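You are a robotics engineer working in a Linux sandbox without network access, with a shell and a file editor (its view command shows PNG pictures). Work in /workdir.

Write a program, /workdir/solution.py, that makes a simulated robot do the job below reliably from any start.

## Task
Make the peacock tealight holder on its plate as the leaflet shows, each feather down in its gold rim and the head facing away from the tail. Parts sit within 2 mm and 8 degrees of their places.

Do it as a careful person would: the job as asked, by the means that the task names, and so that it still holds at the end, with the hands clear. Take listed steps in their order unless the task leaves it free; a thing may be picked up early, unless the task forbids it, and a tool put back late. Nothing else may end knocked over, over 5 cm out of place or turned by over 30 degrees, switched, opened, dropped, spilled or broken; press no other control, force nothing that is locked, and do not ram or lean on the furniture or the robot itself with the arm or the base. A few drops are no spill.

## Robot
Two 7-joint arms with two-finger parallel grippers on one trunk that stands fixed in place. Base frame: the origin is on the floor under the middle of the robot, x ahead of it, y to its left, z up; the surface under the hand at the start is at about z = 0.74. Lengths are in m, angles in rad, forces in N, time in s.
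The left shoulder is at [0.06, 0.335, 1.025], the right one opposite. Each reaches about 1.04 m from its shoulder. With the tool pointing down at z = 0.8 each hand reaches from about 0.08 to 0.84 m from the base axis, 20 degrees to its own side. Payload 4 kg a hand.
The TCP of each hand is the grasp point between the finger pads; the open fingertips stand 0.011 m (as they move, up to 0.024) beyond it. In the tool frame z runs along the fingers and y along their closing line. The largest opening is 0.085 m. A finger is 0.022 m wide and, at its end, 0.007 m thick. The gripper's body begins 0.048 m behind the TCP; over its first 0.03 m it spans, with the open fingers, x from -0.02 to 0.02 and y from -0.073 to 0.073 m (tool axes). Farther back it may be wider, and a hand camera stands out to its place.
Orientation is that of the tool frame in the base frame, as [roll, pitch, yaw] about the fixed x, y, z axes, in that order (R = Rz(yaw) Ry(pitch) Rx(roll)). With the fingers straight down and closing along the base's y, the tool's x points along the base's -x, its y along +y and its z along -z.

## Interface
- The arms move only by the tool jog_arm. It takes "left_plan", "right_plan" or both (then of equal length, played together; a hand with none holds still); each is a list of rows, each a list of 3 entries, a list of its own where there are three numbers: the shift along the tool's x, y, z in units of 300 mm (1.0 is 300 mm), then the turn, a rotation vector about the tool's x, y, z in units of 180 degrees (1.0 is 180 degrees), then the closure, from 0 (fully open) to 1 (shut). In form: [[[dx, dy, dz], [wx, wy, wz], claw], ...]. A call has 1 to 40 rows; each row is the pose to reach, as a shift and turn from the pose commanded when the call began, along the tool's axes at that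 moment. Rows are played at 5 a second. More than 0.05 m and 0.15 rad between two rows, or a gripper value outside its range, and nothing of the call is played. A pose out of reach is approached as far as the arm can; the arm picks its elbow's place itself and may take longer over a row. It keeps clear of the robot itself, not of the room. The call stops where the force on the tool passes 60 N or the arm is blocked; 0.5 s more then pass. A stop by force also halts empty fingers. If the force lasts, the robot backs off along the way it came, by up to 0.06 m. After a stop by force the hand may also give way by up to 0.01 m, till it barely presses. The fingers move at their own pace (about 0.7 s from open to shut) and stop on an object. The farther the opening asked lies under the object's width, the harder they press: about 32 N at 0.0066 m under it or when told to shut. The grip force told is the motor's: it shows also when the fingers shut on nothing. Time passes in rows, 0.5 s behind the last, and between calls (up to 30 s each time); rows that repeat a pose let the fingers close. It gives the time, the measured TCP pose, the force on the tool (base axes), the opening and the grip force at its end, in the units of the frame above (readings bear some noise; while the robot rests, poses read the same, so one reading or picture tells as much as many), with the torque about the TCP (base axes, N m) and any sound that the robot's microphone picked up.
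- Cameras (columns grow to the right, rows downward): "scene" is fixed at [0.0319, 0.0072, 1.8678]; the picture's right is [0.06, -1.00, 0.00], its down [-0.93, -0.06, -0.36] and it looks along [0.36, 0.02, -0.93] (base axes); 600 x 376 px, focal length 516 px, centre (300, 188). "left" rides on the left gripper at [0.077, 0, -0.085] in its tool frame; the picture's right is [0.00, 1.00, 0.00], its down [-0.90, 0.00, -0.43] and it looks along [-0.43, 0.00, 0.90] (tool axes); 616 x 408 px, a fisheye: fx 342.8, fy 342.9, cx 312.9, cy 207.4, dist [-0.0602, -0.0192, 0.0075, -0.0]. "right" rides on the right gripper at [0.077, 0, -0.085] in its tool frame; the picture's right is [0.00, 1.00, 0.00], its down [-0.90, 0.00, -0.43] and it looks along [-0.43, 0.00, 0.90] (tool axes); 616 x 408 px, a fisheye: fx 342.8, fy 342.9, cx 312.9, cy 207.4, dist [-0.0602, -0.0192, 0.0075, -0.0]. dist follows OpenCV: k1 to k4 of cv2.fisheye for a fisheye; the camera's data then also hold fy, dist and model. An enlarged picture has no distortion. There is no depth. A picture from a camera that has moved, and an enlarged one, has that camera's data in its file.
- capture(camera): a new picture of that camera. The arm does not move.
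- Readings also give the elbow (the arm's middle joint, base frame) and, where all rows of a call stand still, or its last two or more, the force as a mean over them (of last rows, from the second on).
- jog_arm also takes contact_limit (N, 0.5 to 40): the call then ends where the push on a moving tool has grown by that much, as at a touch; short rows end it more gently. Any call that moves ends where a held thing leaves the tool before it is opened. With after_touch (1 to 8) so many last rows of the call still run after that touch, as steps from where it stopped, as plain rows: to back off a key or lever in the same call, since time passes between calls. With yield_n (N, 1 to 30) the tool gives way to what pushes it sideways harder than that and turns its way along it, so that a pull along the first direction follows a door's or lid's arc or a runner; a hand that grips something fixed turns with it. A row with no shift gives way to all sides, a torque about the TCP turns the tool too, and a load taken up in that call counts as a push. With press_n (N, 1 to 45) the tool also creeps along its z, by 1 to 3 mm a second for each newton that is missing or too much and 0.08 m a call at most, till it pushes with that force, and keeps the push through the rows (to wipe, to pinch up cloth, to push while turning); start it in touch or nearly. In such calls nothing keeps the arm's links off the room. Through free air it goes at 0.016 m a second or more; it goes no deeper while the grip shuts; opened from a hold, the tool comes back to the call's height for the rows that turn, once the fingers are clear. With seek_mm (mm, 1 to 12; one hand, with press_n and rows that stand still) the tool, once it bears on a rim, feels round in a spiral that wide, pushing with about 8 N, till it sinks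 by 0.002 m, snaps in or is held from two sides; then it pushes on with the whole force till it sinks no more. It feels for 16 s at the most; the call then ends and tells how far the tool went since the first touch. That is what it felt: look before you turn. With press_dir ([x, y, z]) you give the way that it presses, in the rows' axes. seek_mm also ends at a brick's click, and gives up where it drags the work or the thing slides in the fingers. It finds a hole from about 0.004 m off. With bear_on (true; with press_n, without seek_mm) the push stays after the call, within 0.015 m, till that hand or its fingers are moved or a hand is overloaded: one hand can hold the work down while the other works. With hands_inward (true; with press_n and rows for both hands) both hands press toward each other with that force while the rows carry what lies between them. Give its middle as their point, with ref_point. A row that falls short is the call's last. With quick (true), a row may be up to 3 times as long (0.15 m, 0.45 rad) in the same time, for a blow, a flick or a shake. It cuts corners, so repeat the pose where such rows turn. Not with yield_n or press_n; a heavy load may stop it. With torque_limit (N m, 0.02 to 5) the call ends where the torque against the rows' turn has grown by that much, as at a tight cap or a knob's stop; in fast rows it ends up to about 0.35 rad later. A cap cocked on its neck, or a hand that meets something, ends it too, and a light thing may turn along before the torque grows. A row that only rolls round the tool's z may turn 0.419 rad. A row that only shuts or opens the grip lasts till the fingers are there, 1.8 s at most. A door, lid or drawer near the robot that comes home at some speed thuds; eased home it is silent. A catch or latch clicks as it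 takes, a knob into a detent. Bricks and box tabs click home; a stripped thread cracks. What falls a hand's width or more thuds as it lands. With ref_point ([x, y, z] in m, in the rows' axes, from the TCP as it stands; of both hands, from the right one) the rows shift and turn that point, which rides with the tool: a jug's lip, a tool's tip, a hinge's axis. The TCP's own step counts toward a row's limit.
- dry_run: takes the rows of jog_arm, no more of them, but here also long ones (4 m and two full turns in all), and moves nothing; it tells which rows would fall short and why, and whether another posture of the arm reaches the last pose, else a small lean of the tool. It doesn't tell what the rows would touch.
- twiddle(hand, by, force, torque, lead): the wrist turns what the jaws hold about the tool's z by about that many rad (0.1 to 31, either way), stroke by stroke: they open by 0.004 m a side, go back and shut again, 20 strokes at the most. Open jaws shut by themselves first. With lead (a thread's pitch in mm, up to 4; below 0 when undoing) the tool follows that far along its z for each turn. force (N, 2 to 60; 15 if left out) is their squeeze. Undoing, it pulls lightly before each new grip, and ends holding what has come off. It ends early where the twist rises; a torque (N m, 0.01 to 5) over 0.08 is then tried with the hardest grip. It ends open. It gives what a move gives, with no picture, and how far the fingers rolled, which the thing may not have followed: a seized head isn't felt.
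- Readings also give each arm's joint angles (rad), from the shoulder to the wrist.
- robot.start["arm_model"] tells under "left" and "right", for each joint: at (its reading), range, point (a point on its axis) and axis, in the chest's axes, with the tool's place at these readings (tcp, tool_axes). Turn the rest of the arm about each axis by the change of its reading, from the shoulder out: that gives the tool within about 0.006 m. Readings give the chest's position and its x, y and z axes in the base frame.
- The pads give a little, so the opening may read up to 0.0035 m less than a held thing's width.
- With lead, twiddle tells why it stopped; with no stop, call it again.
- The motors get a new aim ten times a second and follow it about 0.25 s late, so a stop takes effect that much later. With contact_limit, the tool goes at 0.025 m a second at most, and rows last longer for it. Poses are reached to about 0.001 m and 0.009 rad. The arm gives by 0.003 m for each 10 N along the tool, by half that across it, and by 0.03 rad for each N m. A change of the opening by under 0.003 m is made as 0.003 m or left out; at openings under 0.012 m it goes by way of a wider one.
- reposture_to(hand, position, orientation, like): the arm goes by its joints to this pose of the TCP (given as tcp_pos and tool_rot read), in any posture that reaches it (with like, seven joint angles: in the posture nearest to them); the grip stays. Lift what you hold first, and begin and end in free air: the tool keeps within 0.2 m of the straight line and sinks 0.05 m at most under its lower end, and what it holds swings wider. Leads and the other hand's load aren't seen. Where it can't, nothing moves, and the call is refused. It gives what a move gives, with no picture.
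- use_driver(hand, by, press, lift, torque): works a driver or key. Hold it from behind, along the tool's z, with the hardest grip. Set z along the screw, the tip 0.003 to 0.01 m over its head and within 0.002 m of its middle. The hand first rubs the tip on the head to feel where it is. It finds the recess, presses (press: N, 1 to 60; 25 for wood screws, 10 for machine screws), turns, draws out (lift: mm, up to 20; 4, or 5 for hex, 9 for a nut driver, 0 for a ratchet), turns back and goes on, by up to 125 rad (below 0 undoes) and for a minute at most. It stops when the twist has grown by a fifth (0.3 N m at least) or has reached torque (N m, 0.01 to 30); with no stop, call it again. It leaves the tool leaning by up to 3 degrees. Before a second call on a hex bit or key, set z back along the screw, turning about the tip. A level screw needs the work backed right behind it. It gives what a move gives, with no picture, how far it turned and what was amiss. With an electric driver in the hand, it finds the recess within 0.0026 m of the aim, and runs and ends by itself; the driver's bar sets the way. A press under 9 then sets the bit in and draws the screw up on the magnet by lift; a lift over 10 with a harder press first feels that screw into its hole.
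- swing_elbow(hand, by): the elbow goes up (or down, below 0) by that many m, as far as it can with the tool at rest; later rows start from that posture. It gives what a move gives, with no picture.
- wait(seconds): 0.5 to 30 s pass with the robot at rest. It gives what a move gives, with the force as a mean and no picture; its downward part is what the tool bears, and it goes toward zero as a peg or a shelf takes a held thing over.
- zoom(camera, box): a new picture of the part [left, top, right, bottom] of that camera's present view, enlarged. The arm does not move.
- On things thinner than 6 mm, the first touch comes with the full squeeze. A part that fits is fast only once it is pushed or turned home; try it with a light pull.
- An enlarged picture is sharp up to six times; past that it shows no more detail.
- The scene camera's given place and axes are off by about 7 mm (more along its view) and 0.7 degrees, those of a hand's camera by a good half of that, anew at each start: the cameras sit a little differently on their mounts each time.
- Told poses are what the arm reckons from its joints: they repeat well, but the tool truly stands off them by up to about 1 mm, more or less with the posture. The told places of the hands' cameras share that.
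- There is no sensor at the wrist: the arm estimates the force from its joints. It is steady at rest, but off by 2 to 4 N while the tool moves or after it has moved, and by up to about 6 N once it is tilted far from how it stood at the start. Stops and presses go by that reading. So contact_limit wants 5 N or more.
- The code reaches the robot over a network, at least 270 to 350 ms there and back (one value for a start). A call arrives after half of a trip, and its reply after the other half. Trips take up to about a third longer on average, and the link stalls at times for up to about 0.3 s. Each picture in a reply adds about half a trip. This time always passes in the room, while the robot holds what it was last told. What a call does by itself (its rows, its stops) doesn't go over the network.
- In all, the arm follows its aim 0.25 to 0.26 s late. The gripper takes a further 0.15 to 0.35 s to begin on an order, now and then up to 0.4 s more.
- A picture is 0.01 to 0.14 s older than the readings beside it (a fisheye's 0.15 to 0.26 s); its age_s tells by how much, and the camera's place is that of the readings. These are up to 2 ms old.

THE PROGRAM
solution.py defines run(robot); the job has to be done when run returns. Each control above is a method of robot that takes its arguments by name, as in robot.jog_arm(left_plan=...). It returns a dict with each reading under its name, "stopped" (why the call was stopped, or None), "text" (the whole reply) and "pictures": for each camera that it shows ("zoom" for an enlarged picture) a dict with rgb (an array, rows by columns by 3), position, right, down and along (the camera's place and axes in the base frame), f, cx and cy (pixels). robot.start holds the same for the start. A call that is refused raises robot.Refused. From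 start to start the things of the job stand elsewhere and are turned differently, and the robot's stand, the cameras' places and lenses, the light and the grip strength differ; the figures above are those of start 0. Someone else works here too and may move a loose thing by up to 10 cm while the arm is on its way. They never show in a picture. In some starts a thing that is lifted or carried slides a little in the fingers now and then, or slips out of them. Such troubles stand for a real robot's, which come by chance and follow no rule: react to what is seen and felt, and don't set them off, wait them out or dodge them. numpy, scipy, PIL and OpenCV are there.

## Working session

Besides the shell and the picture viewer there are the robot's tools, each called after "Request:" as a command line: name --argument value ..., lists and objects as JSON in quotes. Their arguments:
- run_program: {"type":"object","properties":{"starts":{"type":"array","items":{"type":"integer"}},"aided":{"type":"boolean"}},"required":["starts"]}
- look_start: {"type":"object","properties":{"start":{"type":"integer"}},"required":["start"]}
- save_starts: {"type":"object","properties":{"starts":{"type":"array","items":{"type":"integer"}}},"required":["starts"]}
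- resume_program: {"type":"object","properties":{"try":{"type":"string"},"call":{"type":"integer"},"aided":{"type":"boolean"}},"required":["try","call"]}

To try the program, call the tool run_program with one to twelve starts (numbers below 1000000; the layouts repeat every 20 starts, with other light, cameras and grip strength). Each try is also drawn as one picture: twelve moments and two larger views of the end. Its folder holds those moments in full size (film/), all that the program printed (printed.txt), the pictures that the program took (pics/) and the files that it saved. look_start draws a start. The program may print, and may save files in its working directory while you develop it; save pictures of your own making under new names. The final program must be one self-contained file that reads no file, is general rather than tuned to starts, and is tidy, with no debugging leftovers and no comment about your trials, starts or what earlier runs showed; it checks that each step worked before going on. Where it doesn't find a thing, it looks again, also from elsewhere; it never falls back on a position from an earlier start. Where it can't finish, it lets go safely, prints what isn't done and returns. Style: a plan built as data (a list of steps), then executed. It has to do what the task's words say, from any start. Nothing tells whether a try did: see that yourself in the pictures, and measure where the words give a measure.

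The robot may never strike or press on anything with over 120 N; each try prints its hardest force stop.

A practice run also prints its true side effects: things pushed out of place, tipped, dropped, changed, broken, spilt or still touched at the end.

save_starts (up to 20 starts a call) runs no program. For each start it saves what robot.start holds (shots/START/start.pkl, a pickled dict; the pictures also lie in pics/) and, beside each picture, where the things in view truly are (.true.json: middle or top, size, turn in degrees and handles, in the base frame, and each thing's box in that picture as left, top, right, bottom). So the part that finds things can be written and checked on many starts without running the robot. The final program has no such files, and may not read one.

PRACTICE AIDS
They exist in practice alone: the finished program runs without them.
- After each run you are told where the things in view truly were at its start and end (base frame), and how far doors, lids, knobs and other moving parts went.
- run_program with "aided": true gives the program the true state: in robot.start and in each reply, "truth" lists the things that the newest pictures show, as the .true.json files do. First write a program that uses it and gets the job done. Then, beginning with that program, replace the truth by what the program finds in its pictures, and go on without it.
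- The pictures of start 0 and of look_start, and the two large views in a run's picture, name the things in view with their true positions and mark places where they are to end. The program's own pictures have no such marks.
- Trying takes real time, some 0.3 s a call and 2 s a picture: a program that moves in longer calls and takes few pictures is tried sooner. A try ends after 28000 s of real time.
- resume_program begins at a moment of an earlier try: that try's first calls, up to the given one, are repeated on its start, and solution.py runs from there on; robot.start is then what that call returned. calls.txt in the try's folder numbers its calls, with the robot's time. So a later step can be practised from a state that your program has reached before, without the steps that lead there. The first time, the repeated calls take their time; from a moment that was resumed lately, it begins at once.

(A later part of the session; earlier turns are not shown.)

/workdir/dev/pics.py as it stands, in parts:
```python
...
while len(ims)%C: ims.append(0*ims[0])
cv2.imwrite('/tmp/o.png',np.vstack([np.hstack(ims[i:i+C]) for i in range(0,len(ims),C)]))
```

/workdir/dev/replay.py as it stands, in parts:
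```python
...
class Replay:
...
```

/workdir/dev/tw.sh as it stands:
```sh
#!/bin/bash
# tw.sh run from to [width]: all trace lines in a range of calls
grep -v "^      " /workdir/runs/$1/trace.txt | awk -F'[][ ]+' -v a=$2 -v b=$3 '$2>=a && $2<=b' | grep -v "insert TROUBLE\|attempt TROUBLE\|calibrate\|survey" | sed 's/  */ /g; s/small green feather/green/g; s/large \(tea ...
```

Request:
run_program --starts '[313,306,266,271,316,305]' --aided true

```text
start 313: the program ran to its end; ended at 1144 s after 616 calls; force stops 0; side effects: none; picture: runs/047_start313/film.png
truly, at the start (base frame, m): peacock plate middle [0.463, -0.075, 0.772], turned -90.0 degrees; purple silk bangle middle [0.291, -0.199, 0.754], turned -72.0 degrees; gold silk bangle middle [0.318, -0.382, 0.756], turned 158.0 degrees; purple silk bangle middle [0.452, -0.417, 0.756], turned -49.0 degrees; candle cup middle [0.598, -0.432, 0.757], turned 85.0 degrees; tealight middle [0.573, -0.244, 0.759], turned -96.0 degrees; peacock head middle [0.544, -0.385, 0.791], turned 174.0 degrees; large teal feather middle [0.601, 0.175, 0.753], turned -178.0 degrees; large blue feather middle [0.54, 0.097, 0.757], turned -27.0 degrees; large teal feather middle [0.483, 0.288, 0.751], turned 79.0 degrees; large blue feather middle [0.456, 0.087, 0.757], turned -149.0 degrees; large teal feather middle [0.392, 0.323, 0.746], turned 163.0 degrees; large blue feather middle [0.533, 0.281, 0.753], turned -122.0 degrees; large teal feather middle [0.33, 0.096, 0.757], turned -103.0 degrees; small green feather middle [0.385, 0.155, 0.757], turned 48.0 degrees; small green feather middle [0.406, 0.101, 0.757], turned 23.0 degrees
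truly, at the end (base frame, m): peacock plate middle [0.462, -0.075, 0.772], turned -90.0 degrees; purple silk bangle middle [0.445, -0.076, 0.768], turned -70.0 degrees; gold silk bangle middle [0.444, -0.074, 0.778], turned 171.0 degrees; purple silk bangle middle [0.445, -0.074, 0.788], turned -1.0 degrees; candle cup middle [0.445, -0.075, 0.794], turned 89.0 degrees; tealight middle [0.445, -0.075, 0.806], turned -96.0 degrees; peacock head middle [0.379, -0.075, 0.803], turned -90.0 degrees; large teal feather middle [0.445, -0.173, 0.769], turned -90.0 degrees; large blue feather middle [0.494, -0.16, 0.769], turned -60.0 degrees; large teal feather middle [0.529, -0.025, 0.769], turned 30.0 degrees; large blue feather middle [0.543, -0.075, 0.769], turned 0.0 degrees; large teal feather middle [0.444, 0.023, 0.769], turned 90.0 degrees; large blue feather middle [0.494, 0.01, 0.769], turned 60.0 degrees; large teal feather middle [0.53, -0.124, 0.769], turned -30.0 degrees; small green feather middle [0.494, -0.036, 0.769], turned 37.0 degrees; small green feather middle [0.507, -0.075, 0.769], turned 1.0 degrees
large blue feather in outer rim 6: the large blue feather has moved in the fingers
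The peacock tealight holder is finished.
calls 616 sim 1144 cpu 65 real 962

start 306: the program ran to its end; ended at 1457 s after 797 calls; force stops 0; side effects: none; picture: runs/047_start306/film.png
truly, at the start (base frame, m): peacock plate middle [0.512, 0.025, 0.772], turned -90.0 degrees; purple silk bangle middle [0.343, -0.12, 0.754], turned -176.0 degrees; gold silk bangle middle [0.345, -0.29, 0.755], turned -27.0 degrees; purple silk bangle middle [0.48, -0.301, 0.756], turned -180.0 degrees; candle cup middle [0.492, -0.152, 0.761], turned 81.0 degrees; tealight middle [0.591, -0.143, 0.759], turned 84.0 degrees; peacock head middle [0.589, -0.24, 0.791], turned 6.0 degrees; large teal feather middle [0.747, 0.251, 0.746], turned 46.0 degrees; large blue feather middle [0.622, 0.21, 0.757], turned -50.0 degrees; large teal feather middle [0.403, 0.409, 0.746], turned 30.0 degrees; large blue feather middle [0.618, 0.374, 0.757], turned -117.0 degrees; large teal feather middle [0.494, 0.325, 0.757], turned -121.0 degrees; large blue feather middle [0.437, 0.281, 0.757], turned 41.0 degrees; large teal feather middle [0.437, 0.193, 0.757], turned 172.0 degrees; small green feather middle [0.628, 0.324, 0.757], turned 85.0 degrees; small green feather middle [0.534, 0.225, 0.757], turned 167.0 degrees
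truly, at the end (base frame, m): peacock plate middle [0.511, 0.025, 0.772], turned -91.0 degrees; purple silk bangle middle [0.494, 0.027, 0.768], turned -174.0 degrees; gold silk bangle middle [0.493, 0.027, 0.778], turned -24.0 degrees; purple silk bangle middle [0.494, 0.026, 0.788], turned 179.0 degrees; candle cup middle [0.494, 0.026, 0.794], turned 81.0 degrees; tealight middle [0.494, 0.026, 0.806], turned 84.0 degrees; peacock head middle [0.428, 0.027, 0.803], turned -91.0 degrees; large teal feather middle [0.58, 0.074, 0.769], turned 31.0 degrees; large blue feather middle [0.542, -0.06, 0.769], turned -61.0 degrees; large teal feather middle [0.495, 0.124, 0.769], turned 89.0 degrees; large blue feather middle [0.544, 0.11, 0.769], turned 61.0 degrees; large teal feather middle [0.579, -0.024, 0.769], turned -31.0 degrees; large blue feather middle [0.592, 0.025, 0.769], turned -4.0 degrees; large teal feather middle [0.493, -0.072, 0.769], turned -91.0 degrees; small green feather middle [0.543, 0.064, 0.769], turned 37.0 degrees; small green feather middle [0.542, -0.013, 0.769], turned -38.0 degrees
The peacock tealight holder is finished.
calls 797 sim 1457 cpu 81 real 1223

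start 266: the program ran to its end; ended at 1209 s after 684 calls; force stops 0; side effects: none; picture: runs/047_start266/film.png
truly, at the start (base frame, m): peacock plate middle [0.512, 0.025, 0.772], turned -90.0 degrees; purple silk bangle middle [0.343, -0.12, 0.754], turned -176.0 degrees; gold silk bangle middle [0.345, -0.29, 0.755], turned -27.0 degrees; purple silk bangle middle [0.48, -0.301, 0.756], turned -180.0 degrees; candle cup middle [0.492, -0.152, 0.761], turned 81.0 degrees; tealight middle [0.591, -0.143, 0.759], turned 84.0 degrees; peacock head middle [0.589, -0.24, 0.791], turned 6.0 degrees; large teal feather middle [0.747, 0.251, 0.746], turned 46.0 degrees; large blue feather middle [0.622, 0.21, 0.757], turned -50.0 degrees; large teal feather middle [0.403, 0.409, 0.746], turned 30.0 degrees; large blue feather middle [0.618, 0.374, 0.757], turned -117.0 degrees; large teal feather middle [0.494, 0.325, 0.757], turned -121.0 degrees; large blue feather middle [0.437, 0.281, 0.757], turned 41.0 degrees; large teal feather middle [0.437, 0.193, 0.757], turned 172.0 degrees; small green feather middle [0.628, 0.324, 0.757], turned 85.0 degrees; small green feather middle [0.534, 0.225, 0.757], turned 167.0 degrees
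truly, at the end (base frame, m): peacock plate middle [0.512, 0.025, 0.772], turned -90.0 degrees; purple silk bangle middle [0.494, 0.025, 0.768], turned -172.0 degrees; gold silk bangle middle [0.494, 0.025, 0.778], turned -25.0 degrees; purple silk bangle middle [0.495, 0.025, 0.788], turned -179.0 degrees; candle cup middle [0.495, 0.026, 0.794], turned 81.0 degrees; tealight middle [0.495, 0.026, 0.806], turned 84.0 degrees; peacock head middle [0.429, 0.025, 0.803], turned -90.0 degrees; large teal feather middle [0.58, 0.075, 0.769], turned 30.0 degrees; large blue feather middle [0.543, -0.059, 0.769], turned -60.0 degrees; large teal feather middle [0.494, 0.123, 0.769], turned 90.0 degrees; large blue feather middle [0.545, 0.11, 0.769], turned 60.0 degrees; large teal feather middle [0.579, -0.024, 0.769], turned -30.0 degrees; large blue feather middle [0.593, 0.025, 0.769], turned 0.0 degrees; large teal feather middle [0.495, -0.073, 0.769], turned -90.0 degrees; small green feather middle [0.544, 0.064, 0.769], turned 38.0 degrees; small green feather middle [0.544, -0.013, 0.769], turned -38.0 degrees
The peacock tealight holder is finished.
calls 684 sim 1208 cpu 68 real 1017

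start 271: the program ran to its end; ended at 1326 s after 698 calls; force stops 0; side effects: none; picture: runs/047_start271/film.png
truly, at the start (base frame, m): peacock plate middle [0.463, -0.075, 0.772], turned -90.0 degrees; purple silk bangle middle [0.296, -0.069, 0.756], turned -109.0 degrees; gold silk bangle middle [0.364, -0.428, 0.754], turned -79.0 degrees; purple silk bangle middle [0.459, -0.347, 0.756], turned 83.0 degrees; candle cup middle [0.329, -0.347, 0.761], turned -160.0 degrees; tealight middle [0.599, -0.338, 0.756], turned 34.0 degrees; peacock head middle [0.581, -0.469, 0.75], turned -147.0 degrees; large teal feather middle [0.556, 0.179, 0.757], turned 69.0 degrees; large blue feather middle [0.641, 0.191, 0.746], turned -124.0 degrees; large teal feather middle [0.494, 0.25, 0.757], turned 117.0 degrees; large blue feather middle [0.451, 0.105, 0.757], turned 85.0 degrees; large teal feather middle [0.37, 0.196, 0.757], turned 117.0 degrees; large blue feather middle [0.442, 0.315, 0.746], turned 141.0 degrees; large teal feather middle [0.286, 0.065, 0.752], turned -154.0 degrees; small green feather middle [0.452, 0.174, 0.757], turned 143.0 degrees; small green feather middle [0.272, 0.223, 0.746], turned -101.0 degrees
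truly, at the end (base frame, m): peacock plate middle [0.463, -0.075, 0.772], turned -90.0 degrees; purple silk bangle middle [0.445, -0.074, 0.768], turned -112.0 degrees; gold silk bangle middle [0.445, -0.075, 0.778], turned -80.0 degrees; purple silk bangle middle [0.445, -0.075, 0.788], turned 82.0 degrees; candle cup middle [0.445, -0.075, 0.794], turned -161.0 degrees; tealight middle [0.445, -0.075, 0.806], turned 73.0 degrees; peacock head middle [0.379, -0.074, 0.803], turned -90.0 degrees; large teal feather middle [0.445, -0.173, 0.769], turned -90.0 degrees; large blue feather middle [0.543, -0.075, 0.769], turned 0.0 degrees; large teal feather middle [0.444, 0.023, 0.769], turned 90.0 degrees; large blue feather middle [0.494, -0.16, 0.769], turned -60.0 degrees; large teal feather middle [0.53, -0.026, 0.769], turned 30.0 degrees; large blue feather middle [0.494, 0.01, 0.769], turned 60.0 degrees; large teal feather middle [0.53, -0.124, 0.769], turned -30.0 degrees; small green feather middle [0.494, -0.113, 0.769], turned -38.0 degrees; small green feather middle [0.459, -0.015, 0.769], turned 77.0 degrees
peacock head in its socket: the peacock head has moved in the fingers
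The peacock tealight holder is finished.
calls 698 sim 1326 cpu 72 real 1089

start 316: the program ran to its end; ended at 1539 s after 795 calls; force stops 0; side effects: none; picture: runs/047_start316/film.png
truly, at the start (base frame, m): peacock plate middle [0.579, -0.177, 0.772], turned 94.0 degrees; purple silk bangle middle [0.396, -0.375, 0.756], turned 129.0 degrees; gold silk bangle middle [0.456, -0.494, 0.756], turned 49.0 degrees; purple silk bangle middle [0.577, -0.567, 0.745], turned 29.0 degrees; candle cup middle [0.545, -0.37, 0.761], turned -90.0 degrees; tealight middle [0.656, -0.407, 0.759], turned 25.0 degrees; peacock head middle [0.593, -0.471, 0.791], turned 107.0 degrees; large teal feather middle [0.644, 0.004, 0.757], turned -17.0 degrees; large blue feather middle [0.787, 0.058, 0.746], turned 56.0 degrees; large teal feather middle [0.592, 0.227, 0.746], turned 9.0 degrees; large blue feather middle [0.417, -0.089, 0.757], turned 7.0 degrees; large teal feather middle [0.639, 0.199, 0.746], turned 155.0 degrees; large blue feather middle [0.536, 0.127, 0.757], turned -153.0 degrees; large teal feather middle [0.462, 0.059, 0.757], turned -92.0 degrees; small green feather middle [0.415, -0.048, 0.757], turned -169.0 degrees; small green feather middle [0.419, -0.17, 0.757], turned 126.0 degrees
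truly, at the end (base frame, m): peacock plate middle [0.579, -0.177, 0.772], turned 94.0 degrees; purple silk bangle middle [0.595, -0.175, 0.768], turned -82.0 degrees; gold silk bangle middle [0.595, -0.176, 0.778], turned 48.0 degrees; purple silk bangle middle [0.596, -0.176, 0.788], turned 25.0 degrees; candle cup middle [0.596, -0.176, 0.794], turned -90.0 degrees; tealight middle [0.596, -0.176, 0.806], turned 25.0 degrees; peacock head middle [0.662, -0.171, 0.803], turned 95.0 degrees; large teal feather middle [0.59, -0.078, 0.769], turned 94.0 degrees; large blue feather middle [0.552, -0.264, 0.769], turned -116.0 degrees; large teal feather middle [0.603, -0.273, 0.769], turned -87.0 degrees; large blue feather middle [0.541, -0.094, 0.769], turned 124.0 degrees; large teal feather middle [0.515, -0.231, 0.769], turned -148.0 degrees; large blue feather middle [0.498, -0.182, 0.769], turned -176.0 degrees; large teal feather middle [0.508, -0.132, 0.769], turned 153.0 degrees; small green feather middle [0.578, -0.116, 0.769], turned 108.0 degrees; small green feather middle [0.545, -0.141, 0.769], turned 146.0 degrees
purple bangle number 1 on the post: the purple bangle has moved in the fingers
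purple bangle number 1 on the post: the purple bangle slipped out of the fingers
gold bangle number 2 on the post: the gold bangle slipped out of the fingers
purple bangle number 3 on the post: the purple bangle slipped out of the fingers
The peacock tealight holder is finished.
calls 795 sim 1539 cpu 95 real 1189

start 305: the program ran to its end; ended at 1541 s after 793 calls; force stops 0; side effects: none; picture: runs/047_start305/film.png
truly, at the start (base frame, m): peacock plate middle [0.513, -0.125, 0.772], turned -90.0 degrees; purple silk bangle middle [0.341, -0.324, 0.754], turned 34.0 degrees; gold silk bangle middle [0.386, -0.439, 0.756], turned 94.0 degrees; purple silk bangle middle [0.486, -0.455, 0.756], turned 93.0 degrees; candle cup middle [0.534, -0.31, 0.761], turned -84.0 degrees; tealight middle [0.602, -0.34, 0.759], turned -109.0 degrees; peacock head middle [0.515, -0.391, 0.791], turned -27.0 degrees; large teal feather middle [0.583, 0.055, 0.757], turned 123.0 degrees; large blue feather middle [0.734, 0.101, 0.746], turned 24.0 degrees; large teal feather middle [0.443, 0.272, 0.746], turned 13.0 degrees; large blue feather middle [0.628, 0.201, 0.757], turned 119.0 degrees; large teal feather middle [0.421, 0.197, 0.757], turned 148.0 degrees; large blue feather middle [0.587, 0.27, 0.746], turned -80.0 degrees; large teal feather middle [0.367, -0.011, 0.757], turned -175.0 degrees; small green feather middle [0.529, 0.078, 0.757], turned -41.0 degrees; small green feather middle [0.37, -0.09, 0.757], turned -132.0 degrees
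truly, at the end (base frame, m): peacock plate middle [0.513, -0.125, 0.772], turned -90.0 degrees; purple silk bangle middle [0.496, -0.125, 0.768], turned 35.0 degrees; gold silk bangle middle [0.496, -0.124, 0.778], turned 95.0 degrees; purple silk bangle middle [0.495, -0.125, 0.788], turned 94.0 degrees; candle cup middle [0.495, -0.125, 0.794], turned -85.0 degrees; tealight middle [0.495, -0.125, 0.806], turned -108.0 degrees; peacock head middle [0.429, -0.125, 0.803], turned -89.0 degrees; large teal feather middle [0.495, -0.222, 0.769], turned -91.0 degrees; large blue feather middle [0.593, -0.125, 0.769], turned 3.0 degrees; large teal feather middle [0.495, -0.027, 0.769], turned 90.0 degrees; large blue feather middle [0.544, -0.21, 0.769], turned -59.0 degrees; large teal feather middle [0.58, -0.075, 0.769], turned 30.0 degrees; large blue feather middle [0.545, -0.04, 0.769], turned 60.0 degrees; large teal feather middle [0.581, -0.174, 0.769], turned -30.0 degrees; small green feather middle [0.545, -0.163, 0.769], turned -37.0 degrees; small green feather middle [0.51, -0.185, 0.769], turned -76.0 degrees
The peacock tealight holder is finished.
calls 793 sim 1541 cpu 87 real 1165
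```

```bash
cd /workdir; for r in runs/047_start*; do echo "== $r" $(grep " calibrate " $r/trace.txt | sed 's/.*calibrate//; s/  */ /g'); echo "  GAP:" $(grep -o "GAP [0-9.]*" $r/trace.txt | awk '{print $2}' | sort -n | awk '{a[NR]=$1} END{print a[1],a[int(NR/2)+1],a[int(NR*0.9)],a[NR],NR}'); grep "STOPPED\|inspect.*False\|insert False\|TROUBLE" $r/trace.txt | grep -v "attempt TROUBLE\|insert TROUBLE" | sed 's/  */ /g; s/jog_arm stopped in//; s/the force on the tool changed.*/contact/; s/; the commanded.*//' | cut -c1-170; done
```

```text
== runs/047_start266 [493.6 25.8 763.7 0. 0. -0. ] misfit 1.8 mount [ 1.1 -1.5 3.1 -0.1 0.4 0.8] [495.6 25.6 762.4 0. 0. -0. ] misfit 1.6 mount [-0.9 -5.3 -3.2 -0. -3.3 -4.6]
  GAP: 0.2 0.5 0.7 1.2 21
[ 342 654] insert False off [ 0.4 -0.3 20.5 -0. -0. 0.4] 
[ 543 981] inspect gold bangle number 2 on the post: False [-0. -0. 10.8 -8.6 14.5 -1. ] 0.91 0.89 0.90 0.91 0.90 0.32 TRUE purple silk [-1.5 -0.1 -5.1] yaw-172 tilt0 
[ 547 987] inspect gold bangle number 2 on the post: False [-0. -0. 10.8 -8.6 14.5 -1.1] 0.91 0.91 0.91 0.91 0.90 0.32 TRUE purple silk [-1.5 -0.2 -5.1] yaw-172 tilt0 
== runs/047_start271 [445.8 -74.1 764.1 0. 0. 0.1] misfit 1.6 mount [-1. 4.7 2.5 -5.3 -3.5 0.9] [445.1 -75.2 763.3 0. 0. 0. ] misfit 1.9 mount [ 0.1 2.6 15.2 5.9 -3.4 -4.5]
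  GAP: 0.1 0.4 0.8 0.9 19
[ 652 1230] line_up TROUBLE the peacock head has moved in the fingers
== runs/047_start305 [ 495.9 -124.4 763.9 0. 0. 0.1] misfit 2.2 mount [ 2.2 -0.3 -5.3 4.5 -1.9 -3.9] [ 494.1 -125.8 762.6 0. 0. -0.1] misfit 1.6 mount [ 1.9 -1.3 3.6 4.9 3. 7.2]
  GAP: 0.1 0.5 0.6 1.4 22
[ 66 196] STOPPED  row 15 (right hand): contact
[ 198 420] STOPPED  row 16 (right hand): contact
[ 209 447] STOPPED  row 16 (right hand): contact
[ 220 470] STOPPED  row 17 (right hand): contact
[ 231 492] STOPPED  row 17 (right hand): contact
[ 242 514] STOPPED  row 16 (right hand): contact
[ 253 536] STOPPED  row 17 (right hand): contact
[ 264 557] STOPPED  row 16 (right hand): contact
[ 275 579] STOPPED  row 17 (right hand): contact
[ 286 602] STOPPED  row 16 (right hand): contact
[ 297 624] STOPPED  row 17 (right hand): contact
[ 308 646] STOPPED  row 16 (right hand): contact
[ 319 667] STOPPED  row 15 (right hand): contact
[ 330 689] STOPPED  row 16 (right hand): contact
[ 658 1307] inspect gold bangle number 2 on the post: False [ 0.2 -0.1 11. 0.3 -16.6 3.4] 0.92 0.93 0.92 0.93 0.94 0.65 TRUE purple silk [-0.9 -0.8 -5.3] yaw35 tilt0 
[ 662 1313] inspect gold bangle number 2 on the post: False [ 0.2 -0.1 11. 0.7 -16.5 1.5] 0.94 0.94 0.92 0.93 0.94 0.62 TRUE purple silk [-1. -0.5 -5.3] yaw35 tilt0 
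== runs/047_start306 [494.3 26.4 764. 0. 0. 0.1] misfit 3.4 mount [-1.4 -3.4 -1.6 1.2 -1.8 -5.8] [495.3 25.1 763.1 0. 0. 0.1] misfit 1.5 mount [-1.2 0.3 -5. 6.2 -5.2 0.8]
  GAP: 0.1 0.4 0.9 1.6 30
[ 296 626] insert False off [ 0.3 -0.1 20. 0.3 0.1 -0. ] 
[ 394 797] STOPPED  row 6 (left hand): contact
[ 414 821] insert False off [-0.1 -0.2 19.2 0. -0.1 0.1] 
[ 584 1082] inspect purple bangle number 1 on the post: False [-0. -0.1 20.9 15.4 8. 11.6] 0.93 0.92 0.93 0.93 0.92 0.39 TRUE purple silk [ 0.7 -1. 25.4] yaw-172 tilt17 
[ 588 1088] inspect purple bangle number 1 on the post: False [-0. -0.1 21. 13.3 11.3 -1.4] 0.93 0.93 0.94 0.93 0.94 0.40 TRUE purple silk [ 0.4 -1.1 25.4] yaw-172 tilt17
[ 627 1165] inspect gold bangle number 2 on the post: False [ 0.1 -0.1 10.8 16.9 7.8 6.5] 0.91 0.90 0.90 0.91 0.90 0.63 TRUE gold silk ba [ 0.6 -1.7 15.4] yaw-22 tilt19 
[ 631 1172] inspect gold bangle number 2 on the post: False [ 0.1 -0.1 10.8 16.7 8.3 4.8] 0.91 0.91 0.90 0.90 0.92 0.37 TRUE gold silk ba [ 0.8 -1.5 15.4] yaw-22 tilt19 
[ 635 1184] STOPPED  row 8 (left hand): contact
[ 642 1195] inspect gold bangle number 2 on the post: False [-0.4 0.5 8.8 11.2 3.8 0.5] 0.92 0.92 0.90 0.90 0.91 0.60 TRUE gold silk ba [-0.1 -0.4 12.4] yaw-22 tilt11 
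== runs/047_start313 [444.6 -75.9 763.8 0. 0. 0.1] misfit 1.9 mount [ 1.9 -2.2 8.8 5.6 4.7 3.1] [444.9 -73.9 762.7 0. 0. -0. ] misfit 1.5 mount [-2.5 0.5 2.3 7.8 -2.3 11.5]
  GAP: 0.1 0.4 0.6 1.0 21
[ 395 754] line_up TROUBLE the large blue feather has moved in the fingers
[ 484 907] inspect gold bangle number 2 on the post: False [-0.3 0.2 10.4 9.1 12.1 5.1] 0.89 0.89 0.88 0.90 0.89 0.59 TRUE purple silk [ 0. -0.1 -5.3] yaw-70 tilt0 
[ 488 913] inspect gold bangle number 2 on the post: False [-0.3 0.2 10.4 8.9 12.1 4.4] 0.91 0.92 0.89 0.90 0.90 0.59 TRUE purple silk [ 0.3 0.1 -5.3] yaw-70 tilt0 
[ 509 953] STOPPED  row 2 (right hand): the held thing left the tool
[ 510 954] STOPPED  row 3 (right hand): the held thing left the tool
== runs/047_start316 [ 596.8 -175.6 763.8 0. 0. -176.1] misfit 1.8 mount [-0.7 1.1 1.8 -0.5 -1.9 1.2] [ 596.2 -176.2 763. 0. 0. -176.2] misfit 1.9 mount [ 2.6 3.1 1.2 4.8 -5.3 -0.9]
  GAP: 0.1 0.3 0.5 0.6 23
[ 447 908] STOPPED  row 12 (right hand): contact
[ 518 1062] STOPPED  row 2 (right hand): the held thing left the tool
[ 519 1063] STOPPED  row 3 (right hand): the held thing left the tool
[ 525 1073] line_up TROUBLE the purple bangle has moved in the fingers
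[ 546 1111] STOPPED  row 3 (right hand): the held thing left the tool
[ 547 1113] pick TROUBLE the purple bangle slipped out of the fingers
[ 560 1134] STOPPED  row 2 (right hand): the held thing left the tool
[ 561 1136] STOPPED  row 3 (right hand): the held thing left the tool
[ 562 1138] STOPPED  row 3 (right hand): the held thing left the tool
[ 579 1162] inspect purple bangle number 1 on the post: False [ -0.2 1.1 21.9 -24.8 -2.7 -2.9] 0.90 0.91 0.90 0.91 0.91 0.54 TRUE purple silk [ 0.4 3.4 25.6] yaw94 tilt24
[ 583 1169] inspect purple bangle number 1 on the post: False [ -0.2 1.1 21.9 -24.8 -2.8 -2.9] 0.91 0.91 0.92 0.91 0.92 0.59 TRUE purple silk [ 0.4 3.6 25.6] yaw94 tilt24
[ 604 1215] STOPPED  row 2 (right hand): the held thing left the tool
[ 605 1216] STOPPED  row 2 (right hand): the held thing left the tool
[ 608 1221] pick TROUBLE the gold bangle slipped out of the fingers
[ 641 1268] inspect gold bangle number 2 on the post: False [ -0.3 -0.1 11.7 -5.5 -18.3 -1.7] 0.90 0.93 0.92 0.93 0.92 0.44 TRUE purple silk [ 2. -0.4 -5.4] yaw94 tilt0 
[ 645 1275] inspect gold bangle number 2 on the post: False [ -0.3 -0.2 11.7 -4.9 -18.5 -4. ] 0.91 0.91 0.92 0.93 0.92 0.44 TRUE purple silk [ 1.8 -0.5 -5.4] yaw94 tilt0 
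[ 673 1327] STOPPED  row 3 (right hand): the held thing left the tool
[ 674 1328] pick TROUBLE the purple bangle slipped out of the fingers
```

```bash
cd /workdir/dev && ./tw.sh 047_start305 185 360 170 | sed 's/jog_arm stopped in//; s/the force on the tool changed.*/contact/' | head -70
```

```text
[ 185 396] tp True s1.00/363 d[ 0.4 -0. -0.7 0. 0. -0. ] | s1.00/316 d[ 0.6 0.3 -1. 0. -0. -0. ] GAP 0.4 
[ 185 396] inspect green in inner rim 4: True [-0.3 -0.3 -0.1 0.2 0.7 -0.1] 1.00 0.93 0.92 0.92 0.96 0.96 TRUE small green [50.8 60.2 5.7] yaw105 tilt0 
[ 185 396] attempt ==== green in inner rim 4 True 
[ 190 404] ex right green [ 337. -196.9 746.9 -89.4 24.6 102.5] s0.99 n1 mid [ 330.5 -194.8 745.4] TRUE purple silk [ 341. -324. 754.] yaw34 tilt17 
[ 195 409] ex right None 
[ 195 409] topple False green [ 337. -196.9 746.9 -89.4 24.6 102.5] s0.99 n2 
[ 195 409] choose_grasp none 
[ 198 420] STOPPED  row 16 (right hand): contact
[ 200 425] drag green [ 319.3 -179.2 746.9 -89.4 24.6 102.5] s0.99 n2 
[ 200 425] attempt ==== green in inner rim 5 False 
[ 206 437] ex right green [ 336.5 -197.3 747.5 -89.1 24.8 91.2] s1.00 n1 mid [ 330.6 -194. 746. ] TRUE purple silk [ 341. -324. 754.] yaw34 tilt17 
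[ 206 437] choose_grasp none 
[ 209 447] STOPPED  row 16 (right hand): contact
[ 211 452] drag green [ 318.8 -179.6 747.5 -89.1 24.8 91.2] s1.00 n1 
[ 211 452] attempt ==== green in inner rim 5 False 
[ 217 459] ex right green [ 335.9 -196.5 747.1 -87.3 25.2 91. ] s0.99 n1 mid [ 330. -193.2 745.8] TRUE purple silk [ 341. -324. 754.] yaw34 tilt17 
[ 217 459] topple False green [ 335.9 -196.5 747.1 -87.3 25.2 91. ] s0.99 n1 
[ 217 459] choose_grasp none 
[ 220 470] STOPPED  row 17 (right hand): contact
[ 222 475] drag green [ 318.2 -178.9 747.1 -87.3 25.2 91. ] s0.99 n1 
[ 222 475] attempt ==== green in inner rim 5 False 
[ 228 481] ex right green [ 335.9 -196.7 747.2 -87.7 24.9 91. ] s1.00 n1 mid [ 330. -193.3 745.9] TRUE purple silk [ 341. -324. 754.] yaw34 tilt17 
[ 228 481] choose_grasp none 
[ 231 492] STOPPED  row 17 (right hand): contact
[ 233 497] drag green [ 318.2 -179. 747.2 -87.7 24.9 91. ] s1.00 n1 
[ 233 497] attempt ==== green in inner rim 5 False 
[ 239 503] ex right green [ 335.6 -196.5 746.9 -87.5 24.8 90.9] s1.00 n1 mid [ 329.6 -193.1 745.6] TRUE purple silk [ 341. -324. 754.] yaw34 tilt17 
[ 239 503] topple False green [ 335.6 -196.5 746.9 -87.5 24.8 90.9] s1.00 n1 
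[ 239 503] choose_grasp none 
[ 242 514] STOPPED  row 16 (right hand): contact
[ 244 519] drag green [ 317.9 -178.8 746.9 -87.5 24.8 90.9] s1.00 n1 
[ 244 519] attempt ==== green in inner rim 5 False 
[ 250 525] ex right green [ 334.8 -195.7 746.7 -87.5 24.6 90.5] s1.00 n1 mid [ 328.9 -192.2 745.4] TRUE purple silk [ 341. -324. 754.] yaw34 tilt17 
[ 250 525] choose_grasp none 
[ 253 536] STOPPED  row 17 (right hand): contact
[ 255 541] drag green [ 317.1 -178. 746.7 -87.5 24.6 90.5] s1.00 n1 
[ 255 541] attempt ==== green in inner rim 5 False 
[ 261 547] ex right green [ 334.1 -194.2 746.7 -87.9 24.5 89.9] s1.00 n1 mid [ 328.3 -190.7 745.4] TRUE purple silk [ 341. -324. 754.] yaw34 tilt17 
[ 261 547] topple False green [ 334.1 -194.2 746.7 -87.9 24.5 89.9] s1.00 n1 
[ 261 547] choose_grasp none 
[ 264 557] STOPPED  row 16 (right hand): contact
[ 266 562] drag green [ 316.5 -176.5 746.7 -87.9 24.5 89.9] s1.00 n1 
[ 266 562] attempt ==== green in inner rim 5 False 
[ 272 569] ex right green [ 334.1 -194.3 747.3 -88. 25.2 90. ] s1.00 n1 mid [ 328.2 -190.8 745.9] TRUE purple silk [ 341. -324. 754.] yaw34 tilt17 
[ 272 569] choose_grasp none 
[ 275 579] STOPPED  row 17 (right hand): contact
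[ 277 584] drag green [ 316.4 -176.6 747.3 -88. 25.2 90. ] s1.00 n1 
[ 277 584] attempt ==== green in inner rim 5 False 
[ 283 591] ex right green [ 334.1 -194.2 747.1 -87.9 24.8 89.9] s1.00 n1 mid [ 328.2 -190.8 745.8] TRUE purple silk [ 341. -324. 754.] yaw34 tilt17 
[ 283 591] topple False green [ 334.1 -194.2 747.1 -87.9 24.8 89.9] s1.00 n1 
[ 283 591] choose_grasp none 
[ 286 602] STOPPED  row 16 (right hand): contact
[ 288 607] drag green [ 316.4 -176.5 747.1 -87.9 24.8 89.9] s1.00 n1 
[ 288 607] attempt ==== green in inner rim 5 False 
[ 294 613] ex right green [ 333.7 -193.9 747.1 -87.7 24.9 89.9] s1.00 n1 mid [ 327.8 -190.5 745.8] TRUE purple silk [ 341. -324. 754.] yaw34 tilt17 
[ 294 613] choose_grasp none 
[ 297 624] STOPPED  row 17 (right hand): contact
[ 299 628] drag green [ 316. -176.2 747.1 -87.7 24.9 89.9] s1.00 n1 
[ 299 628] attempt ==== green in inner rim 5 False 
[ 305 635] ex right green [ 333.2 -192.8 747.2 -87.6 24.9 90.9] s1.00 n1 mid [ 327.3 -189.4 745.8] TRUE purple silk [ 341. -324. 754.] yaw34 tilt17 
[ 305 635] topple False green [ 333.2 -192.8 747.2 -87.6 24.9 90.9] s1.00 n1 
[ 305 635] choose_grasp none 
[ 308 646] STOPPED  row 16 (right hand): contact
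[ 310 651] drag green [ 323.7 -169.7 747.2 -87.6 24.9 90.9] s1.00 n1 
[ 310 651] attempt ==== green in inner rim 5 False 
[ 316 657] ex right green [ 334.4 -191.7 747.5 -90.8 24.4 93.7] s0.97 n1 mid [ 328.3 -188.7 745.9] TRUE purple silk [ 341. -324. 754.] yaw34 tilt17 
[ 316 657] choose_grasp none 
[ 319 667] STOPPED  row 15 (right hand): contact
[ 321 672] drag green [ 316.7 -174. 747.5 -90.8 24.4 93.7] s0.97 n1 
[ 321 672] attempt ==== green in inner rim 5 False 
```

```bash
cd /workdir/dev && ./tw.sh 047_start266 300 375 170 | sed 's/jog_arm stopped in//; s/the force on the tool changed.*/contact/' | head -60
```

```text
[ 305 606] ml s0.96 d[-0.8 -0.7] yaw0.8 mid [-6.4 -0.7 24.7] TRUE large teal f [-8.2 -0.3 24.7] yaw-1 tilt1 
[ 306 608] pick opening 22.8 F 15.7 load [ -0.7 0.8 30.6 -180. 0. 179.2] 
[ 309 616] ml s0.84 d[ 0. -0.1] yaw0.5 mid [-6.3 -0.8 24.7] TRUE large teal f [-7.9 -1.3 24.5] yaw-2 tilt11 
[ 309 616] tp True s0.94/68 d[-0. 0.2 -0. -0. 0. 0.1] 
[ 311 618] ml s0.84 d[ 0.1 -0. ] yaw0.2 mid [-6.3 -0.8 24.7] TRUE large teal f [-6.9 -1.3 24.2] yaw-2 tilt11 
[ 311 618] tp True s0.95/44 d[-0. -0.3 -0. -0. 0. -0. ] 
[ 311 618] line_up True off [ 0.2 0.1 6.5 0.2 -0. -0.1] aim-tcp [ 0. -0. -0.] 
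[ 316 625] ml s0.80 d[ 0.1 -0.1] yaw0.5 mid [-6.3 -0.8 24.7] TRUE large teal f [-7.3 -1.1 24.5] yaw-2 tilt11 
[ 316 625] tp True s1.00/69 d[ 0. 0.1 -0. -0. 0. -0. ] 
[ 318 627] ml s0.83 d[ 0.1 -0. ] yaw0.1 mid [-6.3 -0.7 24.7] TRUE large teal f [-7.9 -1.2 24.9] yaw-2 tilt11 
[ 318 627] tp True s0.95/44 d[ 0. 0.1 -0. -0. 0. -0. ] 
[ 318 627] line_up True off [ 0.3 -0.1 6.3 -0.1 -0. -0.2] aim-tcp [0.3 0.1 0.1] 
[ 323 633] ml s0.80 d[ 0.1 -0.1] yaw0.3 mid [-6.3 -0.8 24.7] TRUE large teal f [-7. -1.3 25.2] yaw-2 tilt11 
[ 323 633] tp True s1.00/69 d[-0. 0. -0. -0. 0. 0.] 
[ 325 635] ml s0.83 d[ 0.1 -0. ] yaw0.2 mid [-6.3 -0.8 24.7] TRUE large teal f [-8. -1.9 24.5] yaw-2 tilt11 
[ 325 635] tp True s0.95/41 d[ 0.2 0.2 -0. -0. 0. -0. ] 
[ 327 637] ml s0.85 d[ 0.1 -0. ] yaw0.1 mid [-6.3 -0.7 24.7] TRUE large teal f [-8. -1.1 24.5] yaw-2 tilt11 
[ 327 637] tp True s0.98/42 d[-0.6 -0. -0. -0. 0. 0. ] 
[ 327 637] line_up True off [ 0.4 0.3 5.9 -0.1 0. -0.2] aim-tcp [0.1 0.1 0.6] 
[ 332 643] ml s0.82 d[ 0.1 -0.1] yaw0.5 mid [-6.2 -0.8 24.7] TRUE large teal f [-7.7 -1.5 24.3] yaw-2 tilt11 
[ 332 643] tp True s0.99/68 d[ 0.3 0.1 -0. -0. 0. 0. ] 
[ 334 645] ml s0.85 d[ 0.1 -0. ] yaw0.2 mid [-6.2 -0.8 24.7] TRUE large teal f [-6.8 -1.6 24.8] yaw-2 tilt11 
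[ 334 645] tp True s0.95/44 d[ 0.2 -0.5 -0. -0. 0. -0. ] 
[ 336 647] ml s0.83 d[ 0.1 -0. ] yaw0.1 mid [-6.2 -0.7 24.7] TRUE large teal f [-7.7 -1.4 25.1] yaw-2 tilt11 
[ 336 647] tp True s0.95/41 d[ 0.8 -0.8 0. -0. 0. -0. ] 
[ 338 649] ml s0.82 d[ 0.1 -0. ] yaw0.1 mid [-6.2 -0.7 24.7] TRUE large teal f [-7.7 -1.1 24.9] yaw-2 tilt11 
[ 338 649] tp True s0.98/46 d[-1. 1. -0. -0. 0. 0.] 
[ 340 650] ml s0.83 d[ 0.2 -0. ] yaw0.2 mid [-6.2 -0.8 24.7] TRUE large teal f [-7.8 -1.6 24.8] yaw-2 tilt11 
[ 340 650] tp True s0.98/41 d[-0.3 0.1 -0. -0. 0. -0. ] 
[ 340 650] line_up True off [ 0.4 -0.5 5.1 -0.1 0. 0.4] aim-tcp [0.1 0.1 0.2] 
[ 342 654] insert False off [ 0.4 -0.3 20.5 -0. -0. 0.4] 
[ 348 664] lay_down teal [524.1 225.8 752.9 -0. 0. -89.6] s0.80 n2 
[ 351 678] tp True s0.97/536 d[ 3.3 -2.3 0. 0. -0. -0.1] 
[ 351 678] refind_plate [495.3 25.7 763.1 0. -0. -0.1] 
[ 352 678] attempt ==== teal in outer rim 7 False 
[ 358 687] ex left teal [523.8 225.2 751.1 -0. -0. -94.6] s0.75 n1 mid [523.4 219.5 755.4] TRUE large teal f [522. 219. 757.] yaw86 tilt0 
[ 358 687] choose_grasp left seat w24 gap3.5 lean0 cost-1.8 [ 0. 0. 28.4 180. 0. 0. ] tool [523.8 225.2 779.5 180. -0. -94.6] 
[ 365 701] ml s0.96 d[-0.2 -0. ] yaw-0.0 mid [ 5.7 -0. 22.6] TRUE large teal f [ 6.3 0.6 22.6] yaw180 tilt0 
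[ 366 703] pick opening 22.4 F 15.4 load [ 0. -0. 28.5 -180. 0. 0. ] 
[ 368 704] ml s1.00 d[-0. -0.] yaw-0.1 mid [ 5.6 -0.1 22.6] TRUE large teal f [ 5.7 1.1 22.7] yaw180 tilt0 
[ 368 704] tp True s1.00/136 d[ 0.3 -0.1 -0. -0. 0. 0. ] 
[ 370 707] ml s0.99 d[ 0. -0.] yaw-0.3 mid [ 5.7 -0.1 22.6] TRUE large teal f [ 5.7 1.1 22.8] yaw180 tilt1 
[ 370 707] tp True s1.00/123 d[ 0.2 -0.2 -0. -0. 0. 0. ] 
[ 372 708] ml s0.99 d[ 0. -0.] yaw-0.2 mid [ 5.7 -0.1 22.6] TRUE large teal f [ 6. 0.7 22.7] yaw180 tilt0 
[ 372 708] tp True s0.99/121 d[-0.2 0.3 -0. -0. 0. -0. ] 
[ 374 710] ml s0.98 d[ 0. -0.] yaw-0.2 mid [ 5.7 -0.1 22.6] TRUE large teal f [ 6.4 1.1 22.8] yaw180 tilt0 
[ 374 710] tp True s1.00/120 d[ 0.2 -0.5 -0. -0. 0. 0. ] 
```

```bash
cd /workdir/dev && ./tw.sh 047_start305 320 400 170 | sed 's/jog_arm stopped in//; s/the force on the tool changed.*/contact/' | head -30; grep -n survey ../runs/047_start305/trace.txt | cut -c1-160; cat > at2.py <<'EOF'
"""at2.py RUN from to [size] [cols]: zoom pictures by call number"""
import sys,cv2,numpy as np
from replay import Replay
r=Replay(sys.argv[1]); a,b=int(sys.argv[2]),int(sys.argv[3]); S=int(sys.argv[4]) if len(sys.argv)>4 else 400; C=int(sys.argv[5]) if len(sys.argv)>5 else 3
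ims=[]
for i in r.files:
    if a<=i+1<=b:
        im=cv2.resize(cv2.imread(r.files[i]),(S,S),interpolation=cv2.INTER_AREA); cv2.putText(im,str(i+1),(4,16),0,0.6,(0,255,255),1); ims.append(im)
while len(ims)%C: ims.append(0*ims[0])
cv2.imwrite('/tmp/o.png',np.vstack([np.hstack(ims[i:i+C]) for i in range(0,len(ims),C)]))
EOF
python at2.py 047_start305 186 206 400 3
```

```text
[ 321 672] drag green [ 316.7 -174. 747.5 -90.8 24.4 93.7] s0.97 n1 
[ 321 672] attempt ==== green in inner rim 5 False 
[ 327 679] ex right green [ 333.7 -191.7 747.4 -88.8 24.8 93.3] s1.00 n1 mid [ 327.7 -188.7 745.9] TRUE purple silk [ 341. -324. 754.] yaw34 tilt17 
[ 327 679] topple False green [ 333.7 -191.7 747.4 -88.8 24.8 93.3] s1.00 n1 
[ 327 679] choose_grasp none 
[ 330 689] STOPPED  row 16 (right hand): contact
[ 332 694] drag green [ 316.1 -174.1 747.4 -88.8 24.8 93.3] s1.00 n1 
[ 332 694] attempt ==== green in inner rim 5 False 
[ 338 700] ex right green [ 333.8 -191.5 747.8 -89.6 24.7 93.2] s0.99 n1 mid [ 327.7 -188.5 746.3] TRUE purple silk [ 341. -324. 754.] yaw34 tilt17 
[ 338 700] choose_grasp left move w12 gap2.0 lean90 cost42.7 [-11.4 -22.5 11.5 102. 0. 153.2] tool [ 322.6 -193. 773.1 -168.4 2.1 -87. ] 
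[ 347 729] pick opening 11.5 F 26.9 load [-11.2 -22.9 6. 90. 0. 153.2] 
[ 347 729] route left 4 legs 
[ 356 746] lay_down green [510.3 59.3 761.7] s0.80 n2 
[ 356 746] attempt ==== green in inner rim 5 False 
[ 365 761] ex left green [513.5 59.6 758. -90.2 24.8 157.7] s0.97 n1 mid [508.2 55.4 756.4] TRUE large teal f [583. 55. 757.] yaw123 tilt0 
[ 370 776] topple True green [512. 64.8 756.4] s0.97 n1 
[ 370 776] attempt ==== green in inner rim 5 False 
[ 376 783] ex left green [ 516.4 66.9 751.3 -0. -0. -177.1] s1.00 n1 mid [512.7 66.7 756.4] TRUE large teal f [583. 55. 757.] yaw123 tilt0 
[ 376 783] choose_grasp left seat w16 gap3.5 lean0 cost-1.8 [ 0. 0. 28.7 180. 0. 0. ] tool [ 516.4 66.9 780. 180. -0. -177.1] 
[ 383 794] ml s1.00 d[ 0.5 -0.1] yaw-0.5 mid [ 4. -0.1 22.4] TRUE large teal f [-65.8 -15.6 22.6] yaw300 tilt0 
[ 384 796] pick opening 14.7 F 32.8 load [ -0.3 -0.1 28.3 -180. 0. 0.5] 
[ 386 802] ml s1.00 d[-0. 0.] yaw-0.2 mid [ 3.9 -0.1 22.4] TRUE small green [ 91.1 -56.5 50.7] yaw67 tilt0 
[ 386 802] tp True s0.96/211 d[-2.2 -0.8 -0. -0. 0. -0.2] 
[ 388 804] ml s0.86 d[0.1 0. ] yaw-0.5 mid [ 4. -0.1 22.4] TRUE small green [ 90.5 -57.5 28.7] yaw66 tilt0 
[ 388 804] tp True s0.98/144 d[ 0. -0.1 -0. -0. 0. 0. ] 
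[ 388 804] line_up True off [ 0.2 -0.2 5.6 0.1 -0.4 0. ] aim-tcp [-0.1 0.2 -0.5] 
[ 389 806] insert True off [ 0. -0.1 -0.6 0.2 -0.4 0. ] 
[ 396 815] tp True s1.00/291 d[ 0.3 -0. -0.3 0. 0. 0.1] | s1.00/246 d[ 0.5 -0. -0.4 0. 0. 0.1] GAP 0.2 
[ 396 815] inspect green in inner rim 5: True [-0.4 -0.5 -0. 0. 0.7 0.3] 1.00 0.93 0.92 0.93 0.96 0.96 TRUE small green [89.5 58.4 5.7] yaw67 tilt0 
[ 396 815] attempt ==== green in inner rim 5 True 
1:[  21     65] survey plate [ 496. -124.  763.    0.    0.    0.] mat [ 498.9 -127.3  751.    -0.    -0.    -0. ] leaflet [ 702.9 -175.5  740.     0.    -0.   
```

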